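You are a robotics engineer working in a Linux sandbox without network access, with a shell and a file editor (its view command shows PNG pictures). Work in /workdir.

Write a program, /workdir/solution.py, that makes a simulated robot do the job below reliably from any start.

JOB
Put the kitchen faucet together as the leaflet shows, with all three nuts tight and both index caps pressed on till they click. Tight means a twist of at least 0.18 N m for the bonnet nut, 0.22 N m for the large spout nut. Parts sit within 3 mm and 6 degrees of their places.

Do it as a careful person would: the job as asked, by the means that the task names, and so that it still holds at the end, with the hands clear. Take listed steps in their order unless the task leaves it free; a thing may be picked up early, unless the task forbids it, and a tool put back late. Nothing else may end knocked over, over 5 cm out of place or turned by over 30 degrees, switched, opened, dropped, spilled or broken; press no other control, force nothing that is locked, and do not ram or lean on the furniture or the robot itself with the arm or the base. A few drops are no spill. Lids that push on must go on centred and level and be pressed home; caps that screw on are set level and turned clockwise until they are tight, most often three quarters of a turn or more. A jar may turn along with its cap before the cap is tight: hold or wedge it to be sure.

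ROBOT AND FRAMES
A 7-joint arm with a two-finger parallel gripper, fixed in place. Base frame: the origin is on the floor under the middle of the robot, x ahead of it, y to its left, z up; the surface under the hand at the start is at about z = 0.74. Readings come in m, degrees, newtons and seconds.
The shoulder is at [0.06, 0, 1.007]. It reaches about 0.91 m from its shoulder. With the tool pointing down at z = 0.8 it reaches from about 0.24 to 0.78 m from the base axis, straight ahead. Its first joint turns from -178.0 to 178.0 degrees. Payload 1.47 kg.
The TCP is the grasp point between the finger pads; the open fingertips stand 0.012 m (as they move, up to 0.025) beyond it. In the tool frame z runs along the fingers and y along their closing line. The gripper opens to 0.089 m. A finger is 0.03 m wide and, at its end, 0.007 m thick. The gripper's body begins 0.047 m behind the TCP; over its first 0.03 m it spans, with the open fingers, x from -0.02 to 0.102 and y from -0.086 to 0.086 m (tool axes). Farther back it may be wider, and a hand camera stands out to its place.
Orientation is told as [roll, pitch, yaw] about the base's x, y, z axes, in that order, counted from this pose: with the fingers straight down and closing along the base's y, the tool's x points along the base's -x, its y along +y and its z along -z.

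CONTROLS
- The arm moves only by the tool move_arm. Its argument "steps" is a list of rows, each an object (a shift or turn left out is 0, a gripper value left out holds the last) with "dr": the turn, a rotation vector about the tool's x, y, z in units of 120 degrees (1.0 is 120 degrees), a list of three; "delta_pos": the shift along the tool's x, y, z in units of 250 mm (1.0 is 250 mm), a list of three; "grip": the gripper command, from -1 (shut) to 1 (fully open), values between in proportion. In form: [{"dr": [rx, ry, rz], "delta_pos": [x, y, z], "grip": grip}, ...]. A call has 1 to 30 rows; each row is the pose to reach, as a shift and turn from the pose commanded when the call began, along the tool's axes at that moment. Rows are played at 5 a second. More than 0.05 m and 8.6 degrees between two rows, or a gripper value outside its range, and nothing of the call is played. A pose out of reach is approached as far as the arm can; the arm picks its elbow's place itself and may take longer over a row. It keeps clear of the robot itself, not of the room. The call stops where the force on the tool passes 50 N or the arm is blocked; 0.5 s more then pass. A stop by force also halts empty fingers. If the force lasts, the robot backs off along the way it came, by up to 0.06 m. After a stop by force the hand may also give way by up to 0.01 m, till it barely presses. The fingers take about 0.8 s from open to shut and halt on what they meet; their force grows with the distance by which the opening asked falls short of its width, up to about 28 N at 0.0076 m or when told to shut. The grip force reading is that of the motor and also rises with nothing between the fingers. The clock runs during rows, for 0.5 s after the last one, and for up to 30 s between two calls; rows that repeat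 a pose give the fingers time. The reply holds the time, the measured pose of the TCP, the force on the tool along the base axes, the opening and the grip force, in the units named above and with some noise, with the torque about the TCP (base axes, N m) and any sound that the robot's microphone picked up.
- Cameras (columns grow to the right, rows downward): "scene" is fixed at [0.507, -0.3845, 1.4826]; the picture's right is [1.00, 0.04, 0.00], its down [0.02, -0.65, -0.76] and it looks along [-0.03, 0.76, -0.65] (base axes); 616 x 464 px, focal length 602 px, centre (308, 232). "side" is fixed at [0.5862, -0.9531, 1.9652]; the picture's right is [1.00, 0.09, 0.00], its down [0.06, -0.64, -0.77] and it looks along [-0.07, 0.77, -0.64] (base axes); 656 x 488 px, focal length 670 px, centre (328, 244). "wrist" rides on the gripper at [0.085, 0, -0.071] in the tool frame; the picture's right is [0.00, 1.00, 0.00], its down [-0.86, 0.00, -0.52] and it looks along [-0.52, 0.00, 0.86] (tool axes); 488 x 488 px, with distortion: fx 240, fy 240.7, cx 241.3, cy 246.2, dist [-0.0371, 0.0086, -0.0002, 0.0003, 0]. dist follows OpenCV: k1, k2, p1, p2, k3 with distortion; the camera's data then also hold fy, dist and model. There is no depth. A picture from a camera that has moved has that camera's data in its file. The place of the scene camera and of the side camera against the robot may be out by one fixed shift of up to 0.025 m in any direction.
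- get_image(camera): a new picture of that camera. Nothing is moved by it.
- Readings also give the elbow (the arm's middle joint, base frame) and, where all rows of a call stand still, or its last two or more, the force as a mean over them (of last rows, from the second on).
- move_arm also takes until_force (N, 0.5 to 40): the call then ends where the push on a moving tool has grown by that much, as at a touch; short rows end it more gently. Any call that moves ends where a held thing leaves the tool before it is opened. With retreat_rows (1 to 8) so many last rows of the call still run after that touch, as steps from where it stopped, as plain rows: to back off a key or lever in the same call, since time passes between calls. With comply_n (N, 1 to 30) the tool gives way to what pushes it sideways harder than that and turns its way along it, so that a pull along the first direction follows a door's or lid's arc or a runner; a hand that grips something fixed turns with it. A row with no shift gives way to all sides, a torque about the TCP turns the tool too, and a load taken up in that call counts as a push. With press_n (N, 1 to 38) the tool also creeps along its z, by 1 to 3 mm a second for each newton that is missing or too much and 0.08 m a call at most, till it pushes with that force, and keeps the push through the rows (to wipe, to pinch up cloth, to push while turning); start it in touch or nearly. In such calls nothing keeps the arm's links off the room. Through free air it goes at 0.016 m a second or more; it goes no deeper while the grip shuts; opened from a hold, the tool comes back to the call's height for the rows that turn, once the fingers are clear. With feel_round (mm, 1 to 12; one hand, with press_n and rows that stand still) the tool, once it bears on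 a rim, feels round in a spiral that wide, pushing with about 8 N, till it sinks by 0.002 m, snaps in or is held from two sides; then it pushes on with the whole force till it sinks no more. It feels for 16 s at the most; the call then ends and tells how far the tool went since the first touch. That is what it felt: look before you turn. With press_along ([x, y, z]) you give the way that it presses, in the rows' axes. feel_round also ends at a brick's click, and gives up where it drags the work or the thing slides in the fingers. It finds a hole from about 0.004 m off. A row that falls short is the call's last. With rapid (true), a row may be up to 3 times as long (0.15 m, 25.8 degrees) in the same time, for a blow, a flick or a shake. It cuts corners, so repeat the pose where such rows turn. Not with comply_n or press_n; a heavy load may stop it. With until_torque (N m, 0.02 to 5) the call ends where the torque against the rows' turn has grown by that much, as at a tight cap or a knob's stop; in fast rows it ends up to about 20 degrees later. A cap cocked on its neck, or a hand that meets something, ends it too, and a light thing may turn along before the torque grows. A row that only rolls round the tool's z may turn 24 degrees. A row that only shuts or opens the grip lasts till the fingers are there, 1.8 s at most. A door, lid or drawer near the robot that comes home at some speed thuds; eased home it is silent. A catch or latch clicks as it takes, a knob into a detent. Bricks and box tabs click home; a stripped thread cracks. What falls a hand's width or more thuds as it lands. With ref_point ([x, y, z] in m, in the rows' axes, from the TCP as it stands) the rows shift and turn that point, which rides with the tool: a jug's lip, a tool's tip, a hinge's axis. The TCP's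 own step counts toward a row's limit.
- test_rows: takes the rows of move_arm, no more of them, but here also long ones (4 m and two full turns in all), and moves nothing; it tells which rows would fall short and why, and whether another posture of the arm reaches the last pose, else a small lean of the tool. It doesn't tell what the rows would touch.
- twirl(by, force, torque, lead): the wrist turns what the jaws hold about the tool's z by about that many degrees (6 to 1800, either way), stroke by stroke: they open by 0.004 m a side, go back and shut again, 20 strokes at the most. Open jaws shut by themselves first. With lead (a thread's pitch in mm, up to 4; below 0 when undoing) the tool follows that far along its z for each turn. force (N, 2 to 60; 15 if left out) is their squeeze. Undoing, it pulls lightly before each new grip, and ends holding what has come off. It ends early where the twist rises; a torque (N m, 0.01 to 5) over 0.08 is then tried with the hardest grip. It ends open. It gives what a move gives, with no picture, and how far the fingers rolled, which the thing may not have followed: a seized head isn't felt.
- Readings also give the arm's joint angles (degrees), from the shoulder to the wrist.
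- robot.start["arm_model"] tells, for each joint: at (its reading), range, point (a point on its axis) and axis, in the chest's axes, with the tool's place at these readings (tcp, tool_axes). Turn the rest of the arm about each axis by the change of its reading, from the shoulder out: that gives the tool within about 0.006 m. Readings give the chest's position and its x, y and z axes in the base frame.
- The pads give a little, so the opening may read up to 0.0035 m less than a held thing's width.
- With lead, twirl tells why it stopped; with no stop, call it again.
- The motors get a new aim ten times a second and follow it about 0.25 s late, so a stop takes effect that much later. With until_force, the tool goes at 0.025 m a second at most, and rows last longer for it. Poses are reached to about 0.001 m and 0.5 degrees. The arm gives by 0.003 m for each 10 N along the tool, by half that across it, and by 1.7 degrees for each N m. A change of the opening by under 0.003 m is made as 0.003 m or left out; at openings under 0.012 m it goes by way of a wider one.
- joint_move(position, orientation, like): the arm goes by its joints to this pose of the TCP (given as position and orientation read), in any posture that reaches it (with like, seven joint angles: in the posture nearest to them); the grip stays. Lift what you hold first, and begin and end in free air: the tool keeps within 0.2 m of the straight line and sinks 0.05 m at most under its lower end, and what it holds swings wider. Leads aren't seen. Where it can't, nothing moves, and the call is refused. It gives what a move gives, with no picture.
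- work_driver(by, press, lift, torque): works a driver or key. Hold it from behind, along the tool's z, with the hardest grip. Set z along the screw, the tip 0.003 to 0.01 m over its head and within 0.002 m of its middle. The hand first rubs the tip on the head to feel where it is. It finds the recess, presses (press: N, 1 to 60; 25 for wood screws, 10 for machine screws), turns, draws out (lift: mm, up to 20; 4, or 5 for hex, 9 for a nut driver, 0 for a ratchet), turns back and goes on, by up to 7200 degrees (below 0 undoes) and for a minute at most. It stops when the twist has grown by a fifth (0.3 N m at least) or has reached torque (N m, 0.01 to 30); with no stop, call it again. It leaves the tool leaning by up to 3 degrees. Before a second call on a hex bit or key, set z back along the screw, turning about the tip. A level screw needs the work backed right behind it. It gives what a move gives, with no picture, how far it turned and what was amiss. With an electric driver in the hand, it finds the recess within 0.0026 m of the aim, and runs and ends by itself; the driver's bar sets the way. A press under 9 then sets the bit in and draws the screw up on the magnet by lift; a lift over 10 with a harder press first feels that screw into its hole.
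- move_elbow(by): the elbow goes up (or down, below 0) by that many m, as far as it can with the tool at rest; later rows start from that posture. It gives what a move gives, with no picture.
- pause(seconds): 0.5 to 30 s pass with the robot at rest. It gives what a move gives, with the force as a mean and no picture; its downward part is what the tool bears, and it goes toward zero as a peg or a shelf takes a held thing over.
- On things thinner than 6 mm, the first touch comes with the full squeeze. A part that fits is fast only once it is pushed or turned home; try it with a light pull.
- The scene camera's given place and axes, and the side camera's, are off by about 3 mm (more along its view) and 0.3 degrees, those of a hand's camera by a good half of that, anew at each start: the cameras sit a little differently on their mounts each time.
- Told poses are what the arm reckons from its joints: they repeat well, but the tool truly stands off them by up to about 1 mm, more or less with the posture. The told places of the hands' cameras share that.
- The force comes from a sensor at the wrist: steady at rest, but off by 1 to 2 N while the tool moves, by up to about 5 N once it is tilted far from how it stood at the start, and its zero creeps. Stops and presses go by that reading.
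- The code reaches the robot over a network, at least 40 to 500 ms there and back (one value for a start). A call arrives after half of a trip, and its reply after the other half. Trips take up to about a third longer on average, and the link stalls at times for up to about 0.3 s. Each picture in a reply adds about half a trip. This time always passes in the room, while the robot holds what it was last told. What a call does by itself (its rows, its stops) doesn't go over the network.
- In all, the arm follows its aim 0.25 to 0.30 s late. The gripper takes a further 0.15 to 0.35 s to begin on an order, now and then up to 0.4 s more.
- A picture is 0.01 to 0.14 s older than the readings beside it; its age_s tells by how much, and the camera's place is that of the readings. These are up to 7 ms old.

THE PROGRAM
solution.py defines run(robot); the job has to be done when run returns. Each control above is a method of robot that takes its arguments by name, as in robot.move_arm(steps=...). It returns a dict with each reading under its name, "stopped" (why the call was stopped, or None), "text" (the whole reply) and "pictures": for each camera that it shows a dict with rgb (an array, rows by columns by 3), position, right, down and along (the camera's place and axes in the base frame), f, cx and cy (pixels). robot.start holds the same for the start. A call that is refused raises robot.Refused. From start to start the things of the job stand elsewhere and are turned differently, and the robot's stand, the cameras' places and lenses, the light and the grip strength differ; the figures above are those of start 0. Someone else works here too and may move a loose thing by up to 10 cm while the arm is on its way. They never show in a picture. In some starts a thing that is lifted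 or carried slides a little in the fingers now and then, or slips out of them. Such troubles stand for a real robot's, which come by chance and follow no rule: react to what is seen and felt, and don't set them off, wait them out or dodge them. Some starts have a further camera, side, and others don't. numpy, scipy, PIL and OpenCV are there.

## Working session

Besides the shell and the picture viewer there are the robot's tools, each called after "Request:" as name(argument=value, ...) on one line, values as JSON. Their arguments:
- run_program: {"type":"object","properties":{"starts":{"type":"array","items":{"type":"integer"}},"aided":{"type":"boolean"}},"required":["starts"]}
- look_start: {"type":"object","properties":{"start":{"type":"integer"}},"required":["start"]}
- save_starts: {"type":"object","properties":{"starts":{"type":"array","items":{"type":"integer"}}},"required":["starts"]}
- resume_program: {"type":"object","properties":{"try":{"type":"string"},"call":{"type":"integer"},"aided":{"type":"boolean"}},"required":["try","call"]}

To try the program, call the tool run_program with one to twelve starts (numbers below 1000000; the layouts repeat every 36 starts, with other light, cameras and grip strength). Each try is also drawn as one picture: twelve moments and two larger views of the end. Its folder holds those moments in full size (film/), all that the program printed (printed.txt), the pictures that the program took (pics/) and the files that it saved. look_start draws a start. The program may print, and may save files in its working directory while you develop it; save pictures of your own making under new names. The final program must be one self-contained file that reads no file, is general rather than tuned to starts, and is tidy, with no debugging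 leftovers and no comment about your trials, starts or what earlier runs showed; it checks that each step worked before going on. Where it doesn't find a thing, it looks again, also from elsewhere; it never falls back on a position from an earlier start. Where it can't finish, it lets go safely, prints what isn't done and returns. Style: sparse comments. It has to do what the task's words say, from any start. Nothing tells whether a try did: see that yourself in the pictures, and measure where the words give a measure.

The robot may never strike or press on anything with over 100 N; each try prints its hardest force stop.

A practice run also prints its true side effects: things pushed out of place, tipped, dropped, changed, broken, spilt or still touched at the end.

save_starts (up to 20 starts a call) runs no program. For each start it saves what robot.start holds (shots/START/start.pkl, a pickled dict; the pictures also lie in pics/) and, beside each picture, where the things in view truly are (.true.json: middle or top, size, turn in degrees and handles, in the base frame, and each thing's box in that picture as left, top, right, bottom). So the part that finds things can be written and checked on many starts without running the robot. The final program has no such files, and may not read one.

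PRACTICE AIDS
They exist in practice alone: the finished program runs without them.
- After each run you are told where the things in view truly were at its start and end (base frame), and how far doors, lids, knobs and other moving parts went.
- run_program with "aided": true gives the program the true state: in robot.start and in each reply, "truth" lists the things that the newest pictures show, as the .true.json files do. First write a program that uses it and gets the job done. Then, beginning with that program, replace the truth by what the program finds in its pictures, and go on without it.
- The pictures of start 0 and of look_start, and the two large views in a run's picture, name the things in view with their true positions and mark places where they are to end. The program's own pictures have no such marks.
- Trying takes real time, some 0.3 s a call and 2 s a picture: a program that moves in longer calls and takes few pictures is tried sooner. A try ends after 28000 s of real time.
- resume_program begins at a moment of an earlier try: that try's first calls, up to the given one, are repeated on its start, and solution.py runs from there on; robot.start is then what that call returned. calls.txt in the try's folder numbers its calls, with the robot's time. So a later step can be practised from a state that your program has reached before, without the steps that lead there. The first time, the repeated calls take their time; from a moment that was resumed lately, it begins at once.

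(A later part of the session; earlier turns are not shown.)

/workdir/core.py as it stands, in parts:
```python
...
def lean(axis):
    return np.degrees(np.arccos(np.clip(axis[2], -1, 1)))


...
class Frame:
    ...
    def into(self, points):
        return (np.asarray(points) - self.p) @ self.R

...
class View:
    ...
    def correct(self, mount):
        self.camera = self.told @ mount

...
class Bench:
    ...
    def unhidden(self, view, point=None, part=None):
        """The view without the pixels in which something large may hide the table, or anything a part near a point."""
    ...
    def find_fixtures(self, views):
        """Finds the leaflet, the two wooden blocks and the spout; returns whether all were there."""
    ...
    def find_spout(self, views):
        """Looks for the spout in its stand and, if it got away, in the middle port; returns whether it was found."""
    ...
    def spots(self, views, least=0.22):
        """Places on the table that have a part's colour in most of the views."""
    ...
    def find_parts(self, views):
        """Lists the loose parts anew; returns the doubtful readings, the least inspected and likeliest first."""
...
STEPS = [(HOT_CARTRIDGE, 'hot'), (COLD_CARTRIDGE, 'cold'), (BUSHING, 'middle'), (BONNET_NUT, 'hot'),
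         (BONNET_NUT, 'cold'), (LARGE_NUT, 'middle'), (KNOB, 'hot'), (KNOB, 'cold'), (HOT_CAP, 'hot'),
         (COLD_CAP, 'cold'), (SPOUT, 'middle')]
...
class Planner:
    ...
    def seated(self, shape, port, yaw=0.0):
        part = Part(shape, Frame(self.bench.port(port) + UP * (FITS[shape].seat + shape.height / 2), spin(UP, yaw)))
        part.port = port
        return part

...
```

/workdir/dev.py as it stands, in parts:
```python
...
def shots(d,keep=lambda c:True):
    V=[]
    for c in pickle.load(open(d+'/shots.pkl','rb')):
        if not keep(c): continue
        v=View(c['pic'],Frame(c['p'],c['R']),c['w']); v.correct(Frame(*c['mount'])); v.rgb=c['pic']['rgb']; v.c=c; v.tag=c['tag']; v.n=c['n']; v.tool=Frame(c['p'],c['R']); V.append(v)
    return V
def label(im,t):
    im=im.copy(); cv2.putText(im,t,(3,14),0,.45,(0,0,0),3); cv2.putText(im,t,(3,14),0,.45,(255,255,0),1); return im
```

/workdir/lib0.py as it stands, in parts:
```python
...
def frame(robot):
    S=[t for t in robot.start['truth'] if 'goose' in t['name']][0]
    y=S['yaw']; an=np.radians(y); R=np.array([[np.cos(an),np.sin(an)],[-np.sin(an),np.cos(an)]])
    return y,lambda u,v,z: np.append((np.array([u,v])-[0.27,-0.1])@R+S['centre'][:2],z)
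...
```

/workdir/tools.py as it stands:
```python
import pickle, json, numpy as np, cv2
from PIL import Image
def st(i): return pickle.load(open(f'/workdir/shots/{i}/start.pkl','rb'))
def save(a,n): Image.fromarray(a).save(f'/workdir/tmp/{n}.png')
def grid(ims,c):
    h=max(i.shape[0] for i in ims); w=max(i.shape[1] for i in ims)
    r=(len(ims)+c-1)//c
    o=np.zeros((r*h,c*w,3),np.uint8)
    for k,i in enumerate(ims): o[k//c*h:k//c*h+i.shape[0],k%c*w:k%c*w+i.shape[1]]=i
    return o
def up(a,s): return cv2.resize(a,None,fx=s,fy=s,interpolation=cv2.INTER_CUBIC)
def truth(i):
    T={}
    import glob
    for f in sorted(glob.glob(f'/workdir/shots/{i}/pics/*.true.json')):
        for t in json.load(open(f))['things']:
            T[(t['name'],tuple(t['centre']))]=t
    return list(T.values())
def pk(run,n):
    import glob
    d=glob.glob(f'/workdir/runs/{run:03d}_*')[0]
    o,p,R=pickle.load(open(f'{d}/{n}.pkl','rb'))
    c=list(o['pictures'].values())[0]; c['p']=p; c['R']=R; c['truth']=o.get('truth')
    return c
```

Request:
run_program(starts=[206,207,208,209,210,211,212,213], aided=true)

```text
start 206: the program ran to its end; ended at 903 s after 391 calls; force stops 0; side effects: none; picture: runs/039_start206/film.png
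truly, at the start (base frame, m): hot cartridge middle [0.514, 0.21, 0.777], turned 64.0 degrees; faucet knob middle [0.487, 0.291, 0.752], turned -137.0 degrees; cold cartridge middle [0.346, 0.349, 0.777], turned 6.0 degrees; faucet knob middle [0.664, 0.102, 0.752], turned -126.0 degrees; spout bushing middle [0.756, 0.065, 0.756], turned -116.0 degrees; gooseneck spout middle [0.851, 0.031, 0.852], turned -45.0 degrees; bonnet nut middle [0.528, 0.515, 0.752], turned 180.0 degrees; hot index cap middle [0.426, 0.228, 0.747], turned 2.0 degrees; bonnet nut middle [0.58, 0.192, 0.752], turned -81.0 degrees; cold index cap middle [0.609, 0.074, 0.747], turned 80.0 degrees; large spout nut middle [0.531, 0.382, 0.751], turned -130.0 degrees
truly, at the end (base frame, m): hot cartridge middle [0.529, 0.389, 0.768], turned -46.0 degrees; faucet knob middle [0.487, 0.291, 0.752], turned -137.0 degrees; cold cartridge middle [0.346, 0.349, 0.777], turned 6.0 degrees; faucet knob middle [0.664, 0.102, 0.752], turned -126.0 degrees; spout bushing middle [0.756, 0.065, 0.756], turned -116.0 degrees; gooseneck spout middle [0.851, 0.031, 0.852], turned -45.0 degrees; bonnet nut middle [0.528, 0.515, 0.752], turned 180.0 degrees; hot index cap middle [0.426, 0.228, 0.747], turned 2.0 degrees; bonnet nut middle [0.58, 0.192, 0.752], turned -81.0 degrees; cold index cap middle [0.609, 0.074, 0.747], turned 80.0 degrees; large spout nut middle [0.525, 0.383, 0.751], turned -131.0 degrees
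truly, parts that move: vise jaw slides from 0 (shut) to 33 (open) mm: 0 at the start, 0 to 0 on the way, 0 at the end; vise crank turns from 0 (shut) to 1980 (open) degrees: 0 at the start, 0 to 0 on the way, 0 at the end; work light pack catch turns from 0 (shut) to 12 (open) degrees: -0 at the start, -0 to -0 on the way, -0 at the end
height -1.2 -> 0.8180
-- hot cartridge hot: near Trouble: the hot cartridge slipped out of the fingers [#56 insert].
Trouble: the hot cartridge is not on its port [#117 press_home].
[0.02] [0.02] [0.02] [0.01] Trouble: the hot cartridge was not found [#208 fetch].
Trouble: the hot cartridge is not on its port [#241 press_home].
[0.02] [0.02] [0.02] [0.02] Trouble: the hot cartridge was not found [#327 fetch].
Trouble: the hot cartridge is not on its port [#385 press_home].
FAILED 350
[(array([-199.,  -16.,   27.]), 98)]
calls 391 time 903 cpu 192 pics 155 {'base.47': 0.67, 'again.18': 0.62, 'still.22': 0.63}

start 207: the program ran to its end; ended at 1907 s after 1103 calls; force stops 0; side effects: none; picture: runs/039_start207/film.png
truly, at the start (base frame, m): hot cartridge middle [0.457, 0.404, 0.777], turned -78.0 degrees; faucet knob middle [0.291, 0.675, 0.752], turned -83.0 degrees; cold cartridge middle [0.412, 0.484, 0.777], turned -47.0 degrees; faucet knob middle [0.731, 0.295, 0.752], turned -110.0 degrees; spout bushing middle [0.553, 0.362, 0.756], turned -51.0 degrees; gooseneck spout middle [0.745, 0.207, 0.852], turned -45.0 degrees; bonnet nut middle [0.314, 0.48, 0.752], turned -61.0 degrees; hot index cap middle [0.407, 0.428, 0.747], turned -167.0 degrees; bonnet nut middle [0.494, 0.321, 0.752], turned 173.0 degrees; cold index cap middle [0.585, 0.19, 0.747], turned 39.0 degrees; large spout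 nut middle [0.55, 0.276, 0.751], turned -138.0 degrees
truly, at the end (base frame, m): hot cartridge middle [0.505, 0.507, 0.831], turned -35.0 degrees; faucet knob middle [0.505, 0.506, 0.845], turned -100.0 degrees; cold cartridge middle [0.648, 0.363, 0.831], turned -73.0 degrees; faucet knob middle [0.648, 0.363, 0.845], turned -66.0 degrees; spout bushing middle [0.576, 0.434, 0.812], turned -58.0 degrees; gooseneck spout middle [0.745, 0.207, 0.852], turned -45.0 degrees; bonnet nut middle [0.648, 0.363, 0.821], turned -134.0 degrees; hot index cap middle [0.505, 0.507, 0.865], turned 173.0 degrees; bonnet nut middle [0.505, 0.507, 0.821], turned -114.0 degrees; cold index cap middle [0.648, 0.363, 0.865], turned 56.0 degrees; large spout nut middle [0.576, 0.435, 0.82], turned -111.0 degrees
truly, parts that move: vise jaw slides from 0 (shut) to 33 (open) mm: 0 at the start, 0 to 0 on the way, 0 at the end; vise crank turns from 0 (shut) to 1980 (open) degrees: 0 at the start, 0 to 0 on the way, 0 at the end
height -0.8 -> 0.8180
-- hot cartridge hot: near Trouble: the hot cartridge slipped out of the fingers [#56 insert].
ok 100
-- bonnet nut hot: hover Trouble: the bonnet nut slipped out of the fingers [#208 insert].
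ok 203
-- bonnet nut cold: near Trouble: the bonnet nut slipped out of the fingers [#417 insert].
Trouble: the fingers met something on the way to the bonnet nut [#454 pick].
Trouble: the bonnet nut is not on its port [#524 tighten].
Trouble: the fingers met something on the way to the bonnet nut [#563 pick].
ok 413
-- knob hot: hover Trouble: the knob slipped out of the fingers [#961 insert].
ok 54
-- hot cap hot: low Trouble: the hot cap slipped out of the fingers [#1049 insert].
ok 47
calls 1103 time 1907 cpu 180 pics 194 {'base.47': 0.78, 'again.18': 0.52, 'still.22': 0.34, 'insp.28': 0.33}

start 208: the program ran to its end; ended at 1797 s after 1024 calls; force stops 0; side effects: faucet knob1 on the floor; picture: runs/039_start208/film.png
truly, at the start (base frame, m): hot cartridge middle [0.534, 0.159, 0.777], turned -147.0 degrees; faucet knob middle [0.559, 0.091, 0.752], turned 142.0 degrees; cold cartridge middle [0.5, 0.22, 0.777], turned 92.0 degrees; faucet knob middle [0.671, 0.046, 0.752], turned 160.0 degrees; spout bushing middle [0.441, 0.403, 0.756], turned -174.0 degrees; gooseneck spout middle [0.816, 0.066, 0.852], turned -45.0 degrees; bonnet nut middle [0.388, 0.3, 0.752], turned 68.0 degrees; hot index cap middle [0.288, 0.398, 0.747], turned -43.0 degrees; bonnet nut middle [0.76, 0.091, 0.752], turned 61.0 degrees; cold index cap middle [0.478, 0.324, 0.747], turned 131.0 degrees; large spout nut middle [0.621, 0.137, 0.751], turned 105.0 degrees; faucet leaflet middle [0.778, 0.405, 0.873], turned -42.0 degrees
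truly, at the end (base frame, m): hot cartridge middle [0.576, 0.365, 0.831], turned -130.0 degrees; faucet knob middle [0.575, 0.365, 0.845], turned -40.0 degrees; cold cartridge middle [0.719, 0.221, 0.831], turned -12.0 degrees; faucet knob middle [0.751, -0.415, 0.012], turned -10.0 degrees; spout bushing middle [0.647, 0.293, 0.812], turned 64.0 degrees; gooseneck spout middle [0.816, 0.066, 0.852], turned -45.0 degrees; bonnet nut middle [0.575, 0.365, 0.821], turned 52.0 degrees; hot index cap middle [0.288, 0.398, 0.747], turned -43.0 degrees; bonnet nut middle [0.719, 0.222, 0.821], turned 117.0 degrees; cold index cap middle [0.478, 0.324, 0.747], turned 131.0 degrees; large spout nut middle [0.647, 0.293, 0.82], turned 116.0 degrees
truly, parts that move: vise jaw slides from 0 (shut) to 33 (open) mm: 0 at the start, 0 to 0 on the way, 0 at the end; vise crank turns from 0 (shut) to 1980 (open) degrees: 0 at the start, 0 to 0 on the way, 0 at the end
height -0.9 -> 0.8186
-- cold cartridge cold: near Trouble: the cold cartridge slipped out of the fingers [#89 insert].
ok 99
-- knob hot: near Trouble: the knob slipped out of the fingers [#657 insert].
ok 92
-- knob cold: near Trouble: the knob slipped out of the fingers [#758 insert].
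Trouble: the knob is not on its port [#803 press_home].
[0.42] [0.29] [0.02] [0.15] Trouble: the knob was not found [#876 fetch].
Trouble: the knob is not on its port [#901 press_home].
[0.40] [0.27] [0.02] [0.34] Trouble: the knob was not found [#975 fetch].
Trouble: the knob is not on its port [#1018 press_home].
FAILED 290
[(array([-102.,   -1.,  104.]), 0), (array([ 574., -429., -729.]), 0)]
calls 1024 time 1797 cpu 204 pics 191 {'base.47': 0.78, 'insp.28': 0.6, 'again.18': 0.51, 'still.22': 0.44}

start 209: the program ran to its end; ended at 2851 s after 1366 calls; force stops 0; side effects: none; picture: runs/039_start209/film.png
truly, at the start (base frame, m): hot cartridge middle [0.5, 0.527, 0.777], turned 140.0 degrees; faucet knob middle [0.487, 0.161, 0.752], turned 66.0 degrees; cold cartridge middle [0.369, 0.35, 0.777], turned -4.0 degrees; faucet knob middle [0.659, 0.028, 0.752], turned 118.0 degrees; spout bushing middle [0.321, 0.297, 0.756], turned -85.0 degrees; gooseneck spout middle [0.78, 0.031, 0.852], turned -45.0 degrees; bonnet nut middle [0.523, 0.086, 0.752], turned 122.0 degrees; hot index cap middle [0.412, 0.323, 0.747], turned -21.0 degrees; bonnet nut middle [0.784, 0.128, 0.752], turned -104.0 degrees; cold index cap middle [0.424, 0.121, 0.747], turned 71.0 degrees; large spout nut middle [0.435, 0.245, 0.751], turned 44.0 degrees; faucet leaflet middle [0.741, 0.391, 0.873], turned -45.0 degrees
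truly, at the end (base frame, m): hot cartridge middle [0.54, 0.33, 0.831], turned 132.0 degrees; faucet knob middle [0.54, 0.329, 0.845], turned 70.0 degrees; cold cartridge middle [0.684, 0.186, 0.831], turned -157.0 degrees; faucet knob middle [0.683, 0.186, 0.845], turned 103.0 degrees; spout bushing middle [0.612, 0.258, 0.812], turned -101.0 degrees; gooseneck spout middle [0.78, 0.031, 0.852], turned -45.0 degrees; bonnet nut middle [0.54, 0.33, 0.821], turned 113.0 degrees; hot index cap middle [0.54, 0.33, 0.865], turned 40.0 degrees; bonnet nut middle [0.684, 0.186, 0.821], turned -85.0 degrees; cold index cap middle [0.684, 0.186, 0.865], turned -179.0 degrees; large spout nut middle [0.612, 0.258, 0.82], turned 54.0 degrees
truly, parts that move: vise jaw slides from 0 (shut) to 33 (open) mm: 0 at the start, 0 to 0 on the way, 0 at the end; vise crank turns from 0 (shut) to 1980 (open) degrees: 0 at the start, 0 to 0 on the way, 0 at the end; work light pack catch turns from 0 (shut) to 12 (open) degrees: -0 at the start, -0 to -0 on the way, -0 at the end
height 1.1 -> 0.8185
-- cold cartridge cold: Trouble: the cold cartridge slipped out of the fingers [#114 pick].
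Trouble: the cold cartridge is not on its port [#164 press_home].
[0.01] [0.02] [0.04] [0.01] Trouble: the cold cartridge was not found [#241 fetch].
hover Trouble: the cold cartridge slipped out of the fingers [#337 insert].
Trouble: the cold cartridge is not on its port [#387 press_home].
ok 418
-- knob hot: low Trouble: the knob slipped out of the fingers [#1005 insert].
ok 69
-- hot cap hot: low Trouble: the hot cap slipped out of the fingers [#1101 insert].
Trouble: the hot cap is not on its port [#1127 press_home].
[0.61] [0.03] [0.03] [0.02] ok 143
-- cold cap cold: low Trouble: the cold cap slipped out of the fingers [#1243 insert].
Trouble: the cold cap is not on its port [#1269 press_home].
[0.02] [0.62] [0.03] [0.02] ok 141
calls 1366 time 2851 cpu 300 pics 285 {'base.47': 0.55, 'insp.28': 0.37, 'again.18': 0.31, 'still.22': 0.28}

start 210: the program ran to its end; ended at 2539 s after 1123 calls; force stops 0; side effects: faucet knob0 on the floor; picture: runs/039_start210/film.png
truly, at the start (base frame, m): hot cartridge middle [0.238, 0.409, 0.777], turned -3.0 degrees; faucet knob middle [0.383, 0.319, 0.752], turned 97.0 degrees; cold cartridge middle [0.482, 0.263, 0.777], turned -160.0 degrees; faucet knob middle [0.573, 0.171, 0.752], turned -132.0 degrees; spout bushing middle [0.591, 0.089, 0.756], turned -92.0 degrees; gooseneck spout middle [0.71, 0.102, 0.852], turned -45.0 degrees; bonnet nut middle [0.448, 0.17, 0.752], turned 160.0 degrees; hot index cap middle [0.523, 0.234, 0.747], turned 111.0 degrees; bonnet nut middle [0.309, 0.261, 0.752], turned 74.0 degrees; cold index cap middle [0.469, 0.317, 0.747], turned -176.0 degrees; large spout nut middle [0.505, 0.115, 0.751], turned -76.0 degrees; faucet leaflet middle [0.622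, 0.485, 0.873], turned -43.0 degrees
truly, at the end (base frame, m): hot cartridge middle [0.469, 0.4, 0.831], turned -26.0 degrees; faucet knob middle [-1.124, -0.035, 0.022], turned 62.0 degrees; cold cartridge middle [0.613, 0.257, 0.831], turned -170.0 degrees; faucet knob middle [0.469, 0.4, 0.845], turned -111.0 degrees; spout bushing middle [0.541, 0.329, 0.812], turned -81.0 degrees; gooseneck spout middle [0.71, 0.102, 0.852], turned -45.0 degrees; bonnet nut middle [0.613, 0.257, 0.821], turned 165.0 degrees; hot index cap middle [0.523, 0.234, 0.747], turned 111.0 degrees; bonnet nut middle [0.469, 0.401, 0.821], turned 61.0 degrees; cold index cap middle [0.469, 0.317, 0.747], turned -176.0 degrees; large spout nut middle [0.541, 0.329, 0.82], turned -60.0 degrees
truly, parts that move: vise jaw slides from 0 (shut) to 33 (open) mm: 0 at the start, 0 to 0 on the way, 0 at the end; vise crank turns from 0 (shut) to 1980 (open) degrees: 0 at the start, 0 to 0 on the way, 0 at the end
height -0.4 -> 0.8181
-- cold cartridge cold: low Trouble: the cold cartridge slipped out of the fingers [#88 insert].
ok 46
-- bushing middle: low Trouble: the bushing slipped out of the fingers [#134 insert].
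ok 53
-- bonnet nut cold: low Trouble: the bonnet nut slipped out of the fingers [#343 insert].
ok 189
-- knob hot: near Trouble: the knob slipped out of the fingers [#676 insert].
Trouble: the knob is not on its port [#713 press_home].
[0.23] [0.25] [0.02] [0.04] ok 159
Trouble: the knob is not on its port [#821 press_home].
[0.38] [0.26] [0.02] [0.05] Trouble: the knob was not found [#890 fetch].
Trouble: the knob is not on its port [#929 press_home].
[0.41] [0.28] [0.02] [0.05] Trouble: the knob was not found [#995 fetch].
Trouble: the knob is not on its port [#1041 press_home].
[0.42] [0.29] [0.02] [0.08] Trouble: the knob was not found [#1117 fetch].
FAILED 303
[(array([ -919., -1434.,  -718.]), 90), (array([-100.,    0.,  105.]), 0)]
calls 1123 time 2539 cpu 294 pics 244 {'base.47': 0.74, 'insp.28': 0.66, 'again.18': 0.54, 'still.22': 0.52}

start 211: the program ran to its end; ended at 1945 s after 1095 calls; force stops 0; side effects: faucet cold cap on the floor; picture: runs/039_start211/film.png
truly, at the start (base frame, m): hot cartridge middle [0.462, 0.285, 0.777], turned 11.0 degrees; faucet knob middle [0.314, 0.537, 0.752], turned 95.0 degrees; cold cartridge middle [0.376, 0.472, 0.777], turned 72.0 degrees; faucet knob middle [0.728, 0.053, 0.752], turned 76.0 degrees; spout bushing middle [0.465, 0.44, 0.756], turned -93.0 degrees; gooseneck spout middle [0.816, 0.137, 0.852], turned -45.0 degrees; bonnet nut middle [0.409, 0.389, 0.752], turned -157.0 degrees; hot index cap middle [0.491, 0.505, 0.747], turned -22.0 degrees; bonnet nut middle [0.653, 0.176, 0.752], turned 121.0 degrees; cold index cap middle [0.768, 0.149, 0.747], turned -129.0 degrees; large spout nut middle [0.521, 0.341, 0.751], turned -156.0 degrees
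truly, at the end (base frame, m): hot cartridge middle [0.575, 0.436, 0.831], turned 10.0 degrees; faucet knob middle [0.576, 0.436, 0.845], turned 112.0 degrees; cold cartridge middle [0.719, 0.292, 0.831], turned 38.0 degrees; faucet knob middle [0.719, 0.292, 0.845], turned 115.0 degrees; spout bushing middle [0.647, 0.364, 0.812], turned -107.0 degrees; gooseneck spout middle [0.816, 0.137, 0.852], turned -45.0 degrees; bonnet nut middle [0.575, 0.436, 0.821], turned 178.0 degrees; hot index cap middle [0.575, 0.436, 0.865], turned 124.0 degrees; bonnet nut middle [0.719, 0.292, 0.821], turned 101.0 degrees; cold index cap middle [0.867, 0.479, 0.009], turned -78.0 degrees; large spout nut middle [0.647, 0.364, 0.82], turned -118.0 degrees
truly, parts that move: vise jaw slides from 0 (shut) to 33 (open) mm: 0 at the start, 0 to 0 on the way, 0 at the end; vise crank turns from 0 (shut) to 1980 (open) degrees: 0 at the start, 0 to 0 on the way, 0 at the end
height 0.0 -> 0.8185
-- large nut middle: hover Trouble: the large nut slipped out of the fingers [#446 insert].
ok 169
-- knob hot: hover Trouble: the knob slipped out of the fingers [#615 insert].
ok 66
Trouble: the knob is not where it was [#670 fetch].
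ok 60
-- hot cap hot: low Trouble: the hot cap slipped out of the fingers [#742 insert].
Trouble: the hot cap is not on its port [#768 press_home].
[0.72] [0.03] [0.04] [0.02] ok 144
-- cold cap cold: low Trouble: the cold cap slipped out of the fingers [#886 insert].
Trouble: the cold cap is not on its port [#912 press_home].
[0.03] [0.03] [0.04] [0.02] Trouble: the cold cap was not found [#973 fetch].
Trouble: the cold cap is not on its port [#1001 press_home].
[0.03] [0.03] [0.04] [0.02] Trouble: the cold cap was not found [#1061 fetch].
Trouble: the cold cap is not on its port [#1089 press_home].
FAILED 225
[(array([  73.,  237., -732.]), 89)]
calls 1095 time 1945 cpu 161 pics 201 {'base.47': 0.69, 'insp.28': 0.59, 'again.18': 0.49, 'still.22': 0.41}

start 212: the program ran to its end; ended at 1226 s after 552 calls; force stops 0; side effects: faucet cold cap on the floor; picture: runs/039_start212/film.png
truly, at the start (base frame, m): hot cartridge middle [0.536, 0.437, 0.777], turned 65.0 degrees; faucet knob middle [0.517, 0.301, 0.752], turned 23.0 degrees; cold cartridge middle [0.448, 0.583, 0.777], turned 129.0 degrees; faucet knob middle [0.542, -0.104, 0.752], turned -112.0 degrees; spout bushing middle [0.476, 0.11, 0.756], turned 84.0 degrees; gooseneck spout middle [0.574, -0.03, 0.852], turned -90.0 degrees; bonnet nut middle [0.431, 0.356, 0.752], turned -76.0 degrees; hot index cap middle [0.466, 0.535, 0.747], turned -92.0 degrees; bonnet nut middle [0.715, -0.018, 0.752], turned 113.0 degrees; cold index cap middle [0.529, 0.125, 0.747], turned 151.0 degrees; large spout nut middle [0.485, 0.199, 0.751], turned 153.0 degrees; faucet leaflet middle [0.788, 0.247, 0.873], turned -88.0 degrees
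truly, at the end (base frame, m): hot cartridge middle [0.614, 0.352, 0.831], turned 62.0 degrees; faucet knob middle [0.517, 0.301, 0.752], turned 23.0 degrees; cold cartridge middle [0.615, 0.149, 0.831], turned 96.0 degrees; faucet knob middle [0.542, -0.104, 0.752], turned -112.0 degrees; spout bushing middle [0.679, 0.183, 0.755], turned 88.0 degrees; gooseneck spout middle [0.574, -0.03, 0.852], turned -90.0 degrees; bonnet nut middle [0.437, 0.286, 0.752], turned -76.0 degrees; hot index cap middle [0.466, 0.535, 0.747], turned -92.0 degrees; bonnet nut middle [0.715, -0.018, 0.752], turned 113.0 degrees; cold index cap middle [0.024, -0.151, 0.009], turned 75.0 degrees; large spout nut middle [0.485, 0.2, 0.751], turned 153.0 degrees
truly, parts that move: vise jaw slides from 0 (shut) to 33 (open) mm: 0 at the start, 0 to 0 on the way, 0 at the end; vise crank turns from 0 (shut) to 1980 (open) degrees: 0 at the start, 0 to 0 on the way, 0 at the end
height -0.5 -> 0.8184
-- cold cartridge cold: near Trouble: the cold cartridge slipped out of the fingers [#97 insert].
ok 134
-- bushing middle: hover Trouble: the bushing slipped out of the fingers [#230 insert].
Trouble: the bushing cannot be gripped where it lies [#271 pick].
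Trouble: the bushing cannot be gripped where it lies [#339 pick].
Trouble: the bushing cannot be gripped where it lies [#400 pick].
Trouble: the bushing cannot be gripped where it lies [#475 pick].
Trouble: the bushing cannot be gripped where it lies [#544 pick].
FAILED 334
[(array([69., 64., 14.]), 80)]
calls 552 time 1226 cpu 325 pics 184 {'base.47': 0.6, 'insp.28': 0.32, 'again.18': 0.44, 'still.22': 0.48}

start 213: the program ran to its end; ended at 2194 s after 1213 calls; force stops 1, the hardest at 50 N; side effects: faucet cold cap on the floor; picture: runs/039_start213/film.png
truly, at the start (base frame, m): hot cartridge middle [0.435, 0.483, 0.777], turned 54.0 degrees; faucet knob middle [0.413, 0.397, 0.752], turned -55.0 degrees; cold cartridge middle [0.307, 0.463, 0.777], turned 45.0 degrees; faucet knob middle [0.603, 0.088, 0.752], turned 104.0 degrees; spout bushing middle [0.497, 0.497, 0.756], turned -86.0 degrees; gooseneck spout middle [0.78, 0.101, 0.852], turned -45.0 degrees; bonnet nut middle [0.468, 0.295, 0.752], turned -99.0 degrees; hot index cap middle [0.44, 0.654, 0.747], turned -19.0 degrees; bonnet nut middle [0.658, 0.15, 0.752], turned -30.0 degrees; cold index cap middle [0.71, 0.094, 0.747], turned 165.0 degrees; large spout nut middle [0.554, 0.169, 0.751], turned 27.0 degrees
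truly, at the end (base frame, m): hot cartridge middle [0.54, 0.4, 0.831], turned 39.0 degrees; faucet knob middle [0.54, 0.4, 0.845], turned -35.0 degrees; cold cartridge middle [0.684, 0.257, 0.831], turned 4.0 degrees; faucet knob middle [0.683, 0.257, 0.845], turned 129.0 degrees; spout bushing middle [0.611, 0.329, 0.812], turned -117.0 degrees; gooseneck spout middle [0.78, 0.101, 0.852], turned -45.0 degrees; bonnet nut middle [0.54, 0.401, 0.821], turned -112.0 degrees; hot index cap middle [0.54, 0.4, 0.865], turned 136.0 degrees; bonnet nut middle [0.684, 0.257, 0.821], turned -78.0 degrees; cold index cap middle [0.101, -0.389, 0.007], turned 98.0 degrees; large spout nut middle [0.612, 0.329, 0.82], turned 59.0 degrees
truly, parts that move: vise jaw slides from 0 (shut) to 33 (open) mm: 0 at the start, 0 to 0 on the way, 0 at the end; vise crank turns from 0 (shut) to 1980 (open) degrees: 0 at the start, 0 to 0 on the way, 0 at the end
height 0.8 -> 0.8188
-- cold cartridge cold: low Trouble: the cold cartridge slipped out of the fingers [#97 insert].
ok 45
-- bonnet nut hot: low Trouble: the bonnet nut slipped out of the fingers [#169 insert].
ok 196
-- bonnet nut cold: Trouble: the bonnet nut is not under the fingers [#357 still_there].
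near Trouble: the bonnet nut slipped out of the fingers [#404 insert].
ok 277
-- hot cap hot: low Trouble: the hot cap slipped out of the fingers [#830 insert].
Trouble: the hot cap is not on its port [#856 press_home].
[0.75] [0.03] [0.03] [0.03] Trouble: the hot cap was not gripped properly [#912 pick].
ok 181
-- cold cap cold: low Trouble: the cold cap slipped out of the fingers [#1011 insert].
Trouble: the cold cap is not on its port [#1037 press_home].
[0.03] [0.03] [0.03] [0.02] Trouble: the cold cap was not found [#1095 fetch].
Trouble: the cold cap is not on its port [#1122 press_home].
[0.03] [0.03] [0.03] [0.03] Trouble: the cold cap was not found [#1180 fetch].
Trouble: the cold cap is not on its port [#1207 press_home].
FAILED 218
[(array([ 147., -867., -734.]), 0)]
calls 1213 time 2194 cpu 210 pics 238 {'base.47': 0.71, 'insp.28': 0.52, 'again.18': 0.28, 'still.22': 0.38}
```

```bash
cd /workdir; grep -nE "^\s+(>|!|seen|take)" runs/039_start209/log.txt | sed -n 8,75p | cut -c1-170
```

```text
58:      seen ('hot cap', 0, 0, np.float64(0.65)) [-188.  -95.    7.] TRUE [('hot index cap', 0, np.float64(1.8))]
59:    > inspect knob #50 t123
64:      seen ('knob', 0, 0, np.float64(0.52)) [ -19. -157.   12.] TRUE [('faucet knob', 0, np.float64(2.0))]
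65:    > inspect cold cartridge #54 t135
70:      seen ('cold cartridge', 0, 0, np.float64(0.54)) [-237. -106.   30.] TRUE [('cold cartridge', 0, np.float64(1.4))]
71:    > inspect hot cartridge #58 t147
77:      seen ('hot cartridge', 0, 0, np.float64(0.44)) [-269.  112.   30.] TRUE [('hot cartridge', 0, np.float64(1.5))]
78:    > inspect large nut #63 t160
84:      seen ('large nut', 0, 0, np.float64(0.6)) [-116. -134.   11.] TRUE [('large spout nut', 0, np.float64(1.3))]
85:    > inspect bonnet nut #68 t173
91:      seen ('bonnet nut', 0, 0, np.float64(0.43)) [214.  30.  12.] TRUE [('bonnet nut', 0, np.float64(2.6))]
92:  > clear_ways #73 t186
93:  > assemble hot cartridge hot #73 t186
94:    > fetch hot cartridge hot #73 t186
95:      > pick hot cartridge hot #73 t186
99:        > spot_again hot cartridge #76 t201
103:        > still_there hot cartridge #79 t205
107:        > still_there hot cartridge #82 t210
109:      take hot cartridge 0 tilt 0 [0.008 0.008]
112:      > insert hot #85 t214
116:        > sink #88 t219
120:        > release #91 t237
123:    > press_home hot cartridge #93 t240
132:  > assemble cold cartridge cold #101 t257
133:    > fetch cold cartridge cold #101 t257
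134:      > pick cold cartridge cold #101 t257
137:        > spot_again cold cartridge #103 t261
141:        > still_there cold cartridge #106 t266
145:        > still_there cold cartridge #109 t270
147:      take cold cartridge 0 tilt 0 [0.008 0.008]
152:      ! pick the cold cartridge slipped out of the fingers
153:  > recover #114 t277
154:    > free_hand #114 t277
157:    > survey #116 t280
173:      > inspect knob #131 t304
182:      seen ('knob', 0, 0, np.float64(0.4)) [ 197. -130.   12.] TRUE [('faucet knob', 0, np.float64(2.0))]
183:      > inspect bonnet nut #139 t327
188:      seen ('bonnet nut', 0, 0, np.float64(0.55)) [  59. -185.   12.] TRUE [('bonnet nut', 0, np.float64(2.1))]
189:      > inspect knob #143 t339
194:      seen ('knob', 0, 0, np.float64(0.47)) [ -20. -157.   12.] TRUE [('faucet knob', 0, np.float64(2.0))]
195:      > inspect hot cap #147 t350
200:      seen ('hot cap', 0, 0, np.float64(0.6)) [-187.  -95.    7.] TRUE [('hot index cap', 0, np.float64(1.8))]
201:      > inspect bonnet nut #151 t362
207:      seen ('bonnet nut', 0, 0, np.float64(0.44)) [214.  29.  12.] TRUE [('bonnet nut', 0, np.float64(2.5))]
208:  > assemble cold cartridge cold #156 t374
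209:    > fetch cold cartridge cold #156 t374
210:    > press_home cold cartridge #156 t374
219:    ! press_home the cold cartridge is not on its port
220:  > recover #164 t392
221:    > free_hand #164 t392
225:    > survey #167 t398
241:      > inspect knob #182 t421
249:      seen ('knob', 0, 0, np.float64(0.38)) [ 196. -130.   12.] TRUE [('faucet knob', 0, np.float64(1.8))]
250:      > inspect knob #189 t442
255:      seen ('knob', 0, 0, np.float64(0.48)) [ -19. -157.   12.] TRUE [('faucet knob', 0, np.float64(2.0))]
256:      > inspect hot cap #193 t453
261:      seen ('hot cap', 0, 0, np.float64(0.6)) [-187.  -95.    7.] TRUE [('hot index cap', 0, np.float64(1.7))]
262:      > inspect bonnet nut #197 t465
269:      seen ('bonnet nut', 0, 0, np.float64(0.45)) [214.  29.  12.] TRUE [('bonnet nut', 0, np.float64(2.3))]
270:      > search_tops #203 t476
290:        > inspect cold cartridge #222 t538
296:      seen None [-295.  -95.   55.] TRUE []
297:        > inspect cold cartridge #227 t552
303:      seen None [27. 19. 63.] TRUE []
304:        > inspect cold cartridge #232 t566
310:      seen None [-34. -33.  48.] TRUE []
311:        > inspect cold cartridge #237 t578
316:      seen None [252.  38.  51.] TRUE []
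```

```bash
cd /workdir; cat show.py; cat ev.sh; grep -nE "^\s+(>|!|seen|take)" runs/039_start207/log.txt | awk -F'#' '{n=$2+0; if(n>410&&n<660||$0~/seen|take|!/) print}' | sed -n 1,80p | cut -c1-170
```

```text
from dev import *
# show.py run_start:call,call ...
ims=[]
for a in sys.argv[1:]:
    d,n=a.split(':'); S=pickle.load(open('runs/'+d+'/shots.pkl','rb'))
    for k in n.split(','):
        c=min(S,key=lambda c:abs(c['n']-int(k))); ims.append(label(c['pic']['rgb'],'%s %d %s'%(d.split('start')[1],c['n'],c['tag'].split('/')[-1])))
    del S
save(tile(ims,3 if len(ims)!=4 else 2),'a')
#!/bin/bash
# ev.sh run from to : events and stops only
awk -v a=$2 -v b=$3 '{ if ($1 ~ /^[0-9]+$/) n=$1; if (n>=a && n<=b) print }' runs/$1/log.txt | grep -E "seen|take |!|TOUCH|changed by|> (pick|set_down|insert)|heard|DROP" | sed -E "s/ +/ /g; s/move_arm //; s/stopped in row [0-9]+: //; s/the force on the tool changed by as much as was asked.*/TOUCH/; s/; the commanded pose.*//; s/ None \[\]//; s/'//g" | cut -c1-160
54:      take hot cartridge 0 tilt 0 [0.008 0.008]
68:      ! insert the hot cartridge slipped out of the fingers
97:      seen ('hot cartridge', 81, 131, np.float64(0.62)) [-226. -143.   13.] TRUE [('hot cartridge', 81, np.float64(1.7)), ('bonnet nut', 0, np.float64(34.5))]
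114:      take hot cartridge 81 tilt 40 [0.008 0.008]
134:      seen ('hot cartridge', 0, 0, np.float64(0.75)) [ 269. -160.   31.] TRUE [('hot cartridge', 0, np.float64(1.2))]
149:      take hot cartridge 0 tilt 0 [0.008 0.008]
188:      take cold cartridge 0 tilt 0 [0.008 0.008]
226:      take bushing 0 tilt 0 [0.0335 0.0335]
263:      take bonnet nut 0 tilt 0 [0.037  0.0427]
276:      ! insert the bonnet nut slipped out of the fingers
305:      seen None [-439.   74.   12.] TRUE []
311:      seen None [-440.  -56.   19.] TRUE []
317:      seen None [ 204. -245.   19.] TRUE []
323:      seen None [  15. -244.   19.] TRUE []
329:      seen None [ 172. -242.   12.] TRUE []
485:      seen ('bonnet nut', 0, 0, np.float64(0.56)) [-227. -178.   12.] TRUE [('bonnet nut', 0, np.float64(1.4))]
499:      take bonnet nut 0 tilt 0 [0.037  0.0427]
513:      ! insert the bonnet nut slipped out of the fingers
514:  > recover #417 t708
515:    > free_hand #417 t708
517:    > survey #418 t709
533:      > inspect bonnet nut #433 t728
547:      seen ('bonnet nut', 108, 141, np.float64(0.51)) [77. 58. 19.] TRUE [('bonnet nut', 107, np.float64(2.4))]
548:  > assemble bonnet nut cold #446 t758
549:    > fetch bonnet nut cold #446 t758
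550:      > pick bonnet nut cold #446 t758
554:        > spot_again bonnet nut #449 t769
558:        > still_there bonnet nut #452 t776
561:      ! pick the fingers met something on the way to the bonnet nut
562:  > recover #454 t778
563:    > free_hand #454 t778
568:    > survey #458 t785
584:      > inspect bonnet nut #473 t802
589:      seen None [-439.  -32.   19.] TRUE []
590:      > inspect bonnet nut #477 t818
599:      seen None [-439.   66.   19.] TRUE []
600:      > inspect bonnet nut #485 t830
607:      seen None [-178. -239.   12.] TRUE []
608:      > inspect bonnet nut #491 t846
613:      seen None [-176. -250.   12.] TRUE []
614:      > inspect bonnet nut #495 t857
620:      seen None [ 164. -244.   19.] TRUE []
621:      > inspect bonnet nut #500 t869
630:      seen None [-436.   45.   12.] TRUE []
631:      > inspect bonnet nut #508 t882
636:      seen None [-227. -245.   19.] TRUE []
637:      > inspect bonnet nut #512 t894
642:      seen None [ 159. -238.   12.] TRUE []
643:  > assemble bonnet nut cold #516 t905
644:    > fetch bonnet nut cold #516 t905
645:    > tighten bonnet nut #516 t905
654:    ! tighten the bonnet nut is not on its port
655:  > recover #524 t919
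656:    > free_hand #524 t919
661:    > survey #528 t926
677:      > inspect bonnet nut #543 t945
688:      seen ('bonnet nut', 90, 135, np.float64(0.33)) [87. 60. 19.] TRUE [('bonnet nut', 86, np.float64(6.4))]
689:  > assemble bonnet nut cold #553 t965
690:    > fetch bonnet nut cold #553 t965
691:      > pick bonnet nut cold #553 t965
696:        > spot_again bonnet nut #557 t979
701:        > still_there bonnet nut #561 t990
704:      ! pick the fingers met something on the way to the bonnet nut
705:  > recover #563 t992
706:    > free_hand #563 t992
711:    > survey #567 t999
727:  > assemble bonnet nut cold #582 t1021
728:    > fetch bonnet nut cold #582 t1021
729:      > inspect bonnet nut #582 t1021
742:      seen ('bonnet nut', 91, 137, np.float64(0.65)) [86. 61. 19.] TRUE [('bonnet nut', 90, np.float64(1.6))]
743:      > pick bonnet nut cold #594 t1047
747:        > spot_again bonnet nut #597 t1058
751:        > still_there bonnet nut #600 t1067
755:        > still_there bonnet nut #603 t1070
757:      take bonnet nut 91 tilt 12 [0.024  0.0245]
760:      > set_down #606 t1075
766:        > release #611 t1086
769:      > inspect bonnet nut #613 t1089
779:      seen ('bonnet nut', 90, 150, np.float64(0.52)) [-206. -160.   21.] TRUE [('bonnet nut', 90, np.float64(1.5))]
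780:      > pick bonnet nut cold #622 t1108
```

```bash
cd /workdir; grep -nE "^\s+(>|!|seen|take)" runs/039_start209/log.txt | sed -n 76,150p | cut -c1-170; cat > t83.py <<'EOF'
from dev import *
V=shots('runs/039_start209',lambda c:114<c['n']<132)
deck=Frame(*V[0].c['deck']); ims=[]
for v in V:
    T=[t for t in v.c['truth'] if t['name']=='cold cartridge']
    print(v.n,[((deck.into(t['centre'])*1e3+[0,0,78]).round(),t['tilt']) for t in T])
    ims.append(label(v.rgb,str(v.n)))
save(tile(ims,4),'a')
EOF
python3 t83.py
```

```text
317:  > assemble cold cartridge cold #241 t588
318:    > fetch cold cartridge cold #241 t588
319:    ! fetch the cold cartridge was not found
320:  > recover #241 t588
321:    > free_hand #241 t588
326:    > survey #245 t597
341:      > inspect bonnet nut #259 t620
346:      seen ('bonnet nut', 0, 0, np.float64(0.55)) [  59. -184.   12.] TRUE [('bonnet nut', 0, np.float64(2.0))]
347:      > inspect cold cartridge #263 t639
356:      seen ('cold cartridge', 92, 147, np.float64(0.46)) [-295. -120.   13.] TRUE [('cold cartridge', 86, np.float64(2.3))]
357:      > inspect bonnet nut #271 t659
362:      seen None [-444.  -15.   12.] TRUE []
363:      > inspect bonnet nut #275 t669
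368:      seen None [-274. -246.   19.] TRUE []
369:      > inspect bonnet nut #279 t681
374:      seen None [-439.  197.   19.] TRUE []
375:      > inspect bonnet nut #283 t689
383:      seen None [-439.  236.   19.] TRUE []
384:  > assemble cold cartridge cold #290 t706
385:    > fetch cold cartridge cold #290 t706
386:      > pick cold cartridge cold #290 t706
390:        > spot_again cold cartridge #293 t715
394:        > still_there cold cartridge #296 t720
398:        > still_there cold cartridge #299 t725
400:      take cold cartridge 92 tilt 61 [0.008 0.008]
403:      > set_down #302 t729
408:        > release #306 t742
411:      > inspect cold cartridge #308 t745
421:      seen ('cold cartridge', 0, 0, np.float64(0.55)) [ 170. -160.   29.] TRUE [('cold cartridge', 0, np.float64(1.8))]
422:      > pick cold cartridge cold #317 t761
425:        > spot_again cold cartridge #319 t767
429:        > still_there cold cartridge #322 t772
433:        > still_there cold cartridge #325 t776
435:      take cold cartridge 0 tilt 0 [0.008 0.008]
438:      > insert cold #328 t780
448:      ! insert the cold cartridge slipped out of the fingers
449:  > recover #337 t793
450:    > free_hand #337 t793
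454:    > survey #340 t799
470:      > inspect knob #355 t825
478:      seen ('knob', 0, 0, np.float64(0.37)) [ 197. -129.   12.] TRUE [('faucet knob', 0, np.float64(2.0))]
479:      > inspect bonnet nut #362 t848
484:      seen ('bonnet nut', 0, 0, np.float64(0.57)) [  59. -184.   12.] TRUE [('bonnet nut', 0, np.float64(2.1))]
485:      > inspect knob #366 t859
490:      seen ('knob', 0, 0, np.float64(0.48)) [ -20. -157.   12.] TRUE [('faucet knob', 0, np.float64(1.9))]
491:      > inspect hot cap #370 t870
496:      seen ('hot cap', 0, 0, np.float64(0.59)) [-187.  -95.    7.] TRUE [('hot index cap', 0, np.float64(1.9))]
497:      > inspect bonnet nut #374 t882
503:      seen ('bonnet nut', 0, 0, np.float64(0.47)) [214.  29.  12.] TRUE [('bonnet nut', 0, np.float64(2.4))]
504:  > assemble cold cartridge cold #379 t893
505:    > fetch cold cartridge cold #379 t893
506:    > press_home cold cartridge #379 t893
515:    ! press_home the cold cartridge is not on its port
516:  > recover #387 t912
517:    > free_hand #387 t912
521:    > survey #390 t918
537:      > inspect knob #405 t943
542:      seen ('knob', 0, 0, np.float64(0.49)) [ -19. -157.   12.] TRUE [('faucet knob', 0, np.float64(1.9))]
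543:      > inspect knob #409 t959
551:      seen ('knob', 0, 0, np.float64(0.37)) [ 203. -145.   12.] TRUE [('faucet knob', 0, np.float64(1.4))]
552:      > inspect hot cap #416 t976
557:      seen ('hot cap', 0, 0, np.float64(0.62)) [-187.  -96.    7.] TRUE [('hot index cap', 0, np.float64(1.8))]
558:      > inspect bonnet nut #420 t987
564:      seen ('bonnet nut', 0, 0, np.float64(0.47)) [214.  29.  12.] TRUE [('bonnet nut', 0, np.float64(2.5))]
565:      > inspect cold cartridge #425 t998
580:      seen ('cold cartridge', 81, 47, np.float64(0.37)) [209. -81.  13.] TRUE [('cold cartridge', 81, np.float64(2.8))]
581:  > assemble cold cartridge cold #439 t1025
582:    > fetch cold cartridge cold #439 t1025
583:      > pick cold cartridge cold #439 t1025
588:        > spot_again cold cartridge #443 t1042
592:        > still_there cold cartridge #446 t1049
596:        > still_there cold cartridge #449 t1053
598:      take cold cartridge 81 tilt 0 [0.008 0.008]
601:      > set_down #452 t1057
606:        > release #456 t1068
119 [(array([-301., -123.,   14.]), 86)]
121 [(array([-301., -123.,   14.]), 86)]
123 [(array([-301., -123.,   14.]), 86)]
125 [(array([-301., -123.,   14.]), 86)]
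127 [(array([-301., -123.,   14.]), 86)]
129 [(array([-301., -123.,   14.]), 86)]
131 [(array([-301., -123.,   14.]), 86)]
```

View /workdir/tmp/a.png

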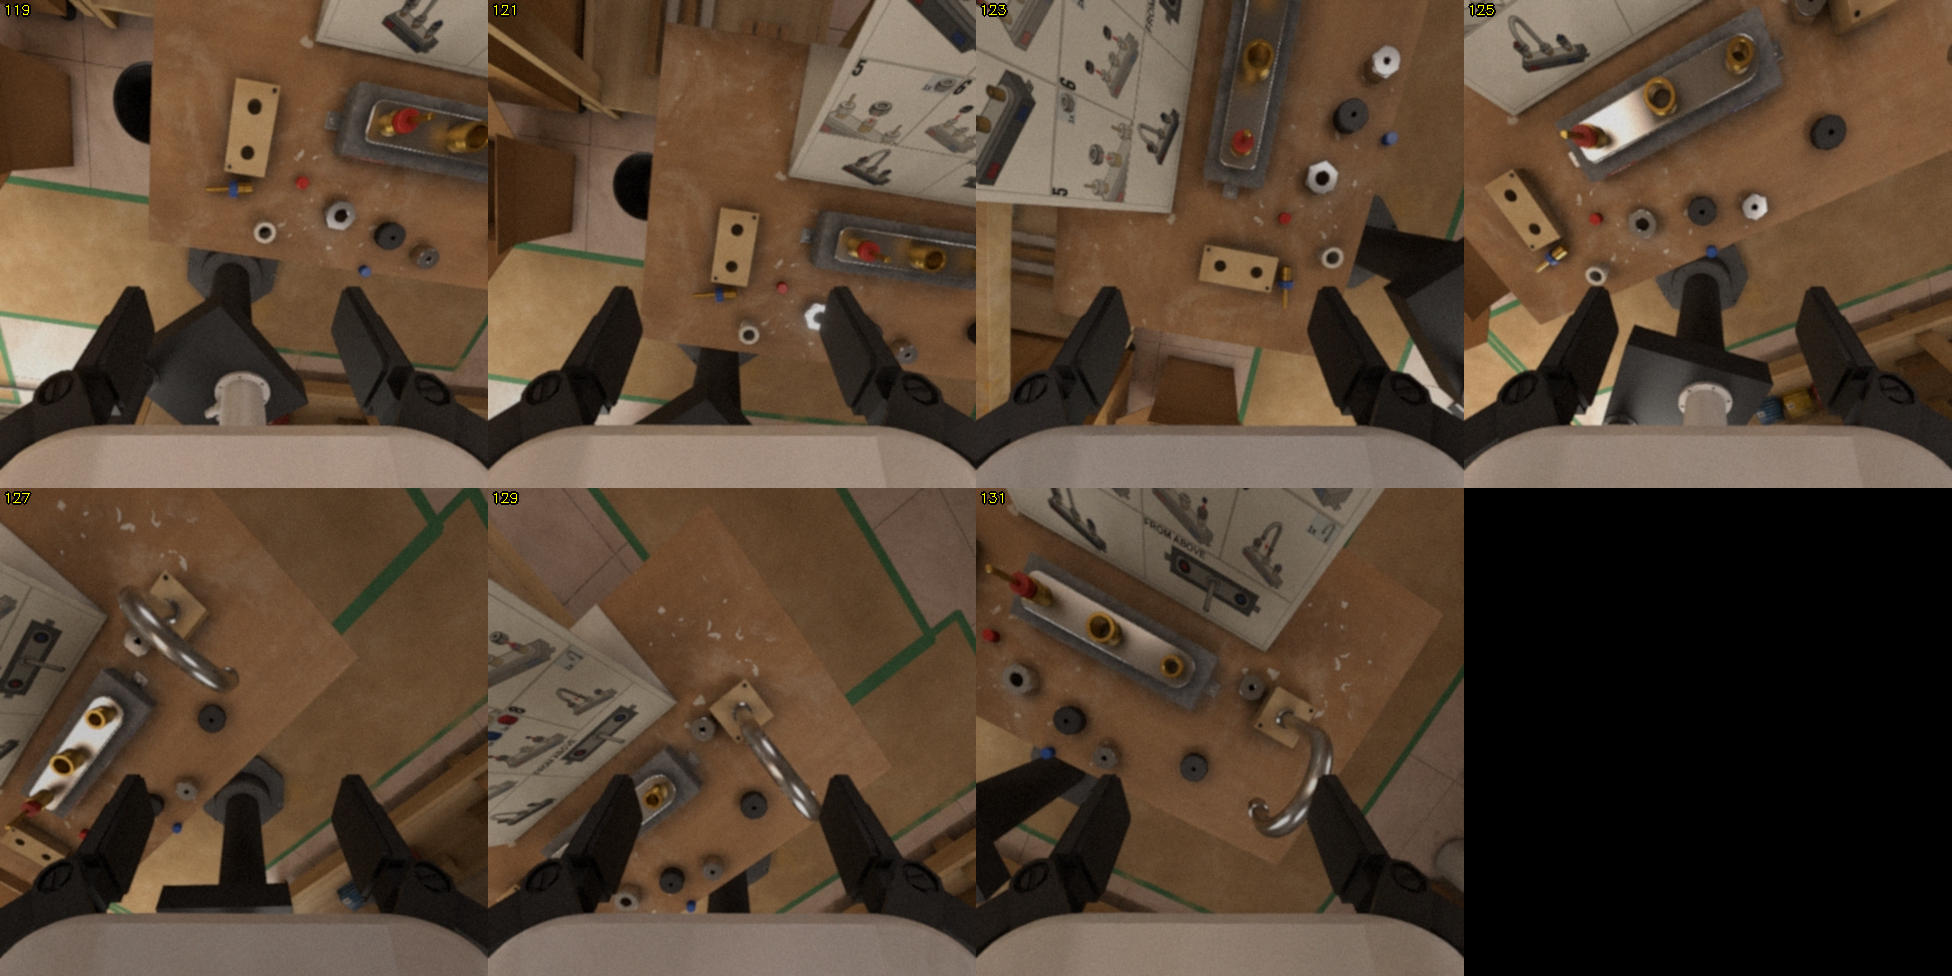

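```bash
cd /workdir; cat > t84.py <<'EOF'
from dev import *
import sys
run,a,b=sys.argv[1],int(sys.argv[2]),int(sys.argv[3])
V=shots('runs/'+run,lambda c:a<c['n']<b and c['tag'].endswith('survey') or c['n']<25 and c['tag']=='study_table')
deck=Frame(*V[-1].c['deck']); V0=[v for v in V if v.n<25]; V=[v for v in V if v.n>=25]
for v in V0: v.correct(Frame(*V[-1].c['mount']))
B=Bench(deck,V0); B.find_fixtures(V0); B.find_spout(V0)
for k in range(int(sys.argv[4])): B.parts.append(Planner(B).seated(*STEPS[k]))
B.fallen={STEPS[int(sys.argv[4])][0]}
L=lambda p:(deck.into(p)*1e3+[0,0,78]).round()
print('spots',[(c,L(p).tolist()) for c,p in B.spots([B.unhidden(v) for v in V])])
D=B.find_parts(V)
for p in B.parts:
    if p.loose: print('sure',p.shape.name,L(p.frame.p),round(p.score,2))
for p in D: print('doubt',p.shape.name,L(p.frame.p),round(lean(p.frame.axis)),round(p.score,2))
EOF
python3 t84.py 039_start209 114 132 1;  python3 t84.py 039_start209 337 356 1
```

```text
spots [('red', [-187.0, -95.0, 8.0]), ('blue', [-35.0, -230.0, 8.0]), ('metal', [198.0, -130.0, 20.0]), ('metal', [-20.0, -155.0, 20.0]), ('blue', [-295.0, -120.0, 20.0]), ('metal', [215.0, 28.0, 31.0]), ('metal', [60.0, -185.0, 20.0]), ('metal', [-232.0, -177.0, 31.0]), ('metal', [-322.0, -247.0, 8.0]), ('metal', [-122.0, -150.0, 8.0]), ('metal', [-125.0, -130.0, 8.0]), ('metal', [-437.0, -45.0, 31.0]), ('metal', [-252.0, -240.0, 20.0]), ('metal', [-437.0, 10.0, 31.0]), ('metal', [-295.0, -122.0, 20.0])]
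sure bushing [-234. -179.   16.] 0.84
sure cold cap [ -36. -230.    7.] 0.72
sure large nut [-116. -135.   11.] 0.68
doubt knob [ 197. -130.   12.] 0 0.57
doubt bonnet nut [  59. -185.   12.] 0 0.56
doubt knob [ -20. -157.   12.] 0 0.56
doubt hot cap [-187.  -95.    7.] 0 0.52
doubt bonnet nut [214.  29.  12.] 0 0.48
doubt cold cartridge [-302. -121.   15.] 81 0.38
doubt bonnet nut [-441.  -51.   19.] 90 0.24
doubt bonnet nut [-252. -246.   19.] 90 0.22
doubt bonnet nut [-440.    7.   12.] 0 0.22
doubt knob [-324. -247.   23.] 90 0.16
spots [('red', [-187.0, -95.0, 8.0]), ('blue', [-35.0, -230.0, 8.0]), ('metal', [198.0, -130.0, 20.0]), ('metal', [-20.0, -155.0, 20.0]), ('metal', [215.0, 30.0, 20.0]), ('metal', [60.0, -185.0, 20.0]), ('metal', [-232.0, -177.0, 31.0]), ('metal', [-325.0, -245.0, 8.0]), ('metal', [-122.0, -150.0, 8.0]), ('metal', [-110.0, -125.0, 20.0]), ('metal', [-247.0, -235.0, 31.0]), ('metal', [-437.0, -42.0, 31.0]), ('metal', [-262.0, -247.0, 8.0]), ('metal', [-437.0, 8.0, 31.0])]
sure bushing [-234. -179.   16.] 0.83
sure cold cap [ -36. -230.    7.] 0.68
sure large nut [-116. -135.   11.] 0.67
doubt knob [ 197. -129.   12.] 0 0.56
doubt bonnet nut [  59. -184.   12.] 0 0.54
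doubt knob [ -20. -157.   12.] 0 0.53
doubt hot cap [-187.  -95.    7.] 0 0.5
doubt bonnet nut [214.  29.  12.] 0 0.47
doubt bonnet nut [-441.  -52.   19.] 90 0.24
doubt bonnet nut [-441.    8.   12.] 0 0.22
doubt knob [-252. -248.   23.] 90 0.19
doubt bonnet nut [-252. -246.   19.] 90 0.18
doubt bonnet nut [-333. -243.   12.] 0 0.15
```

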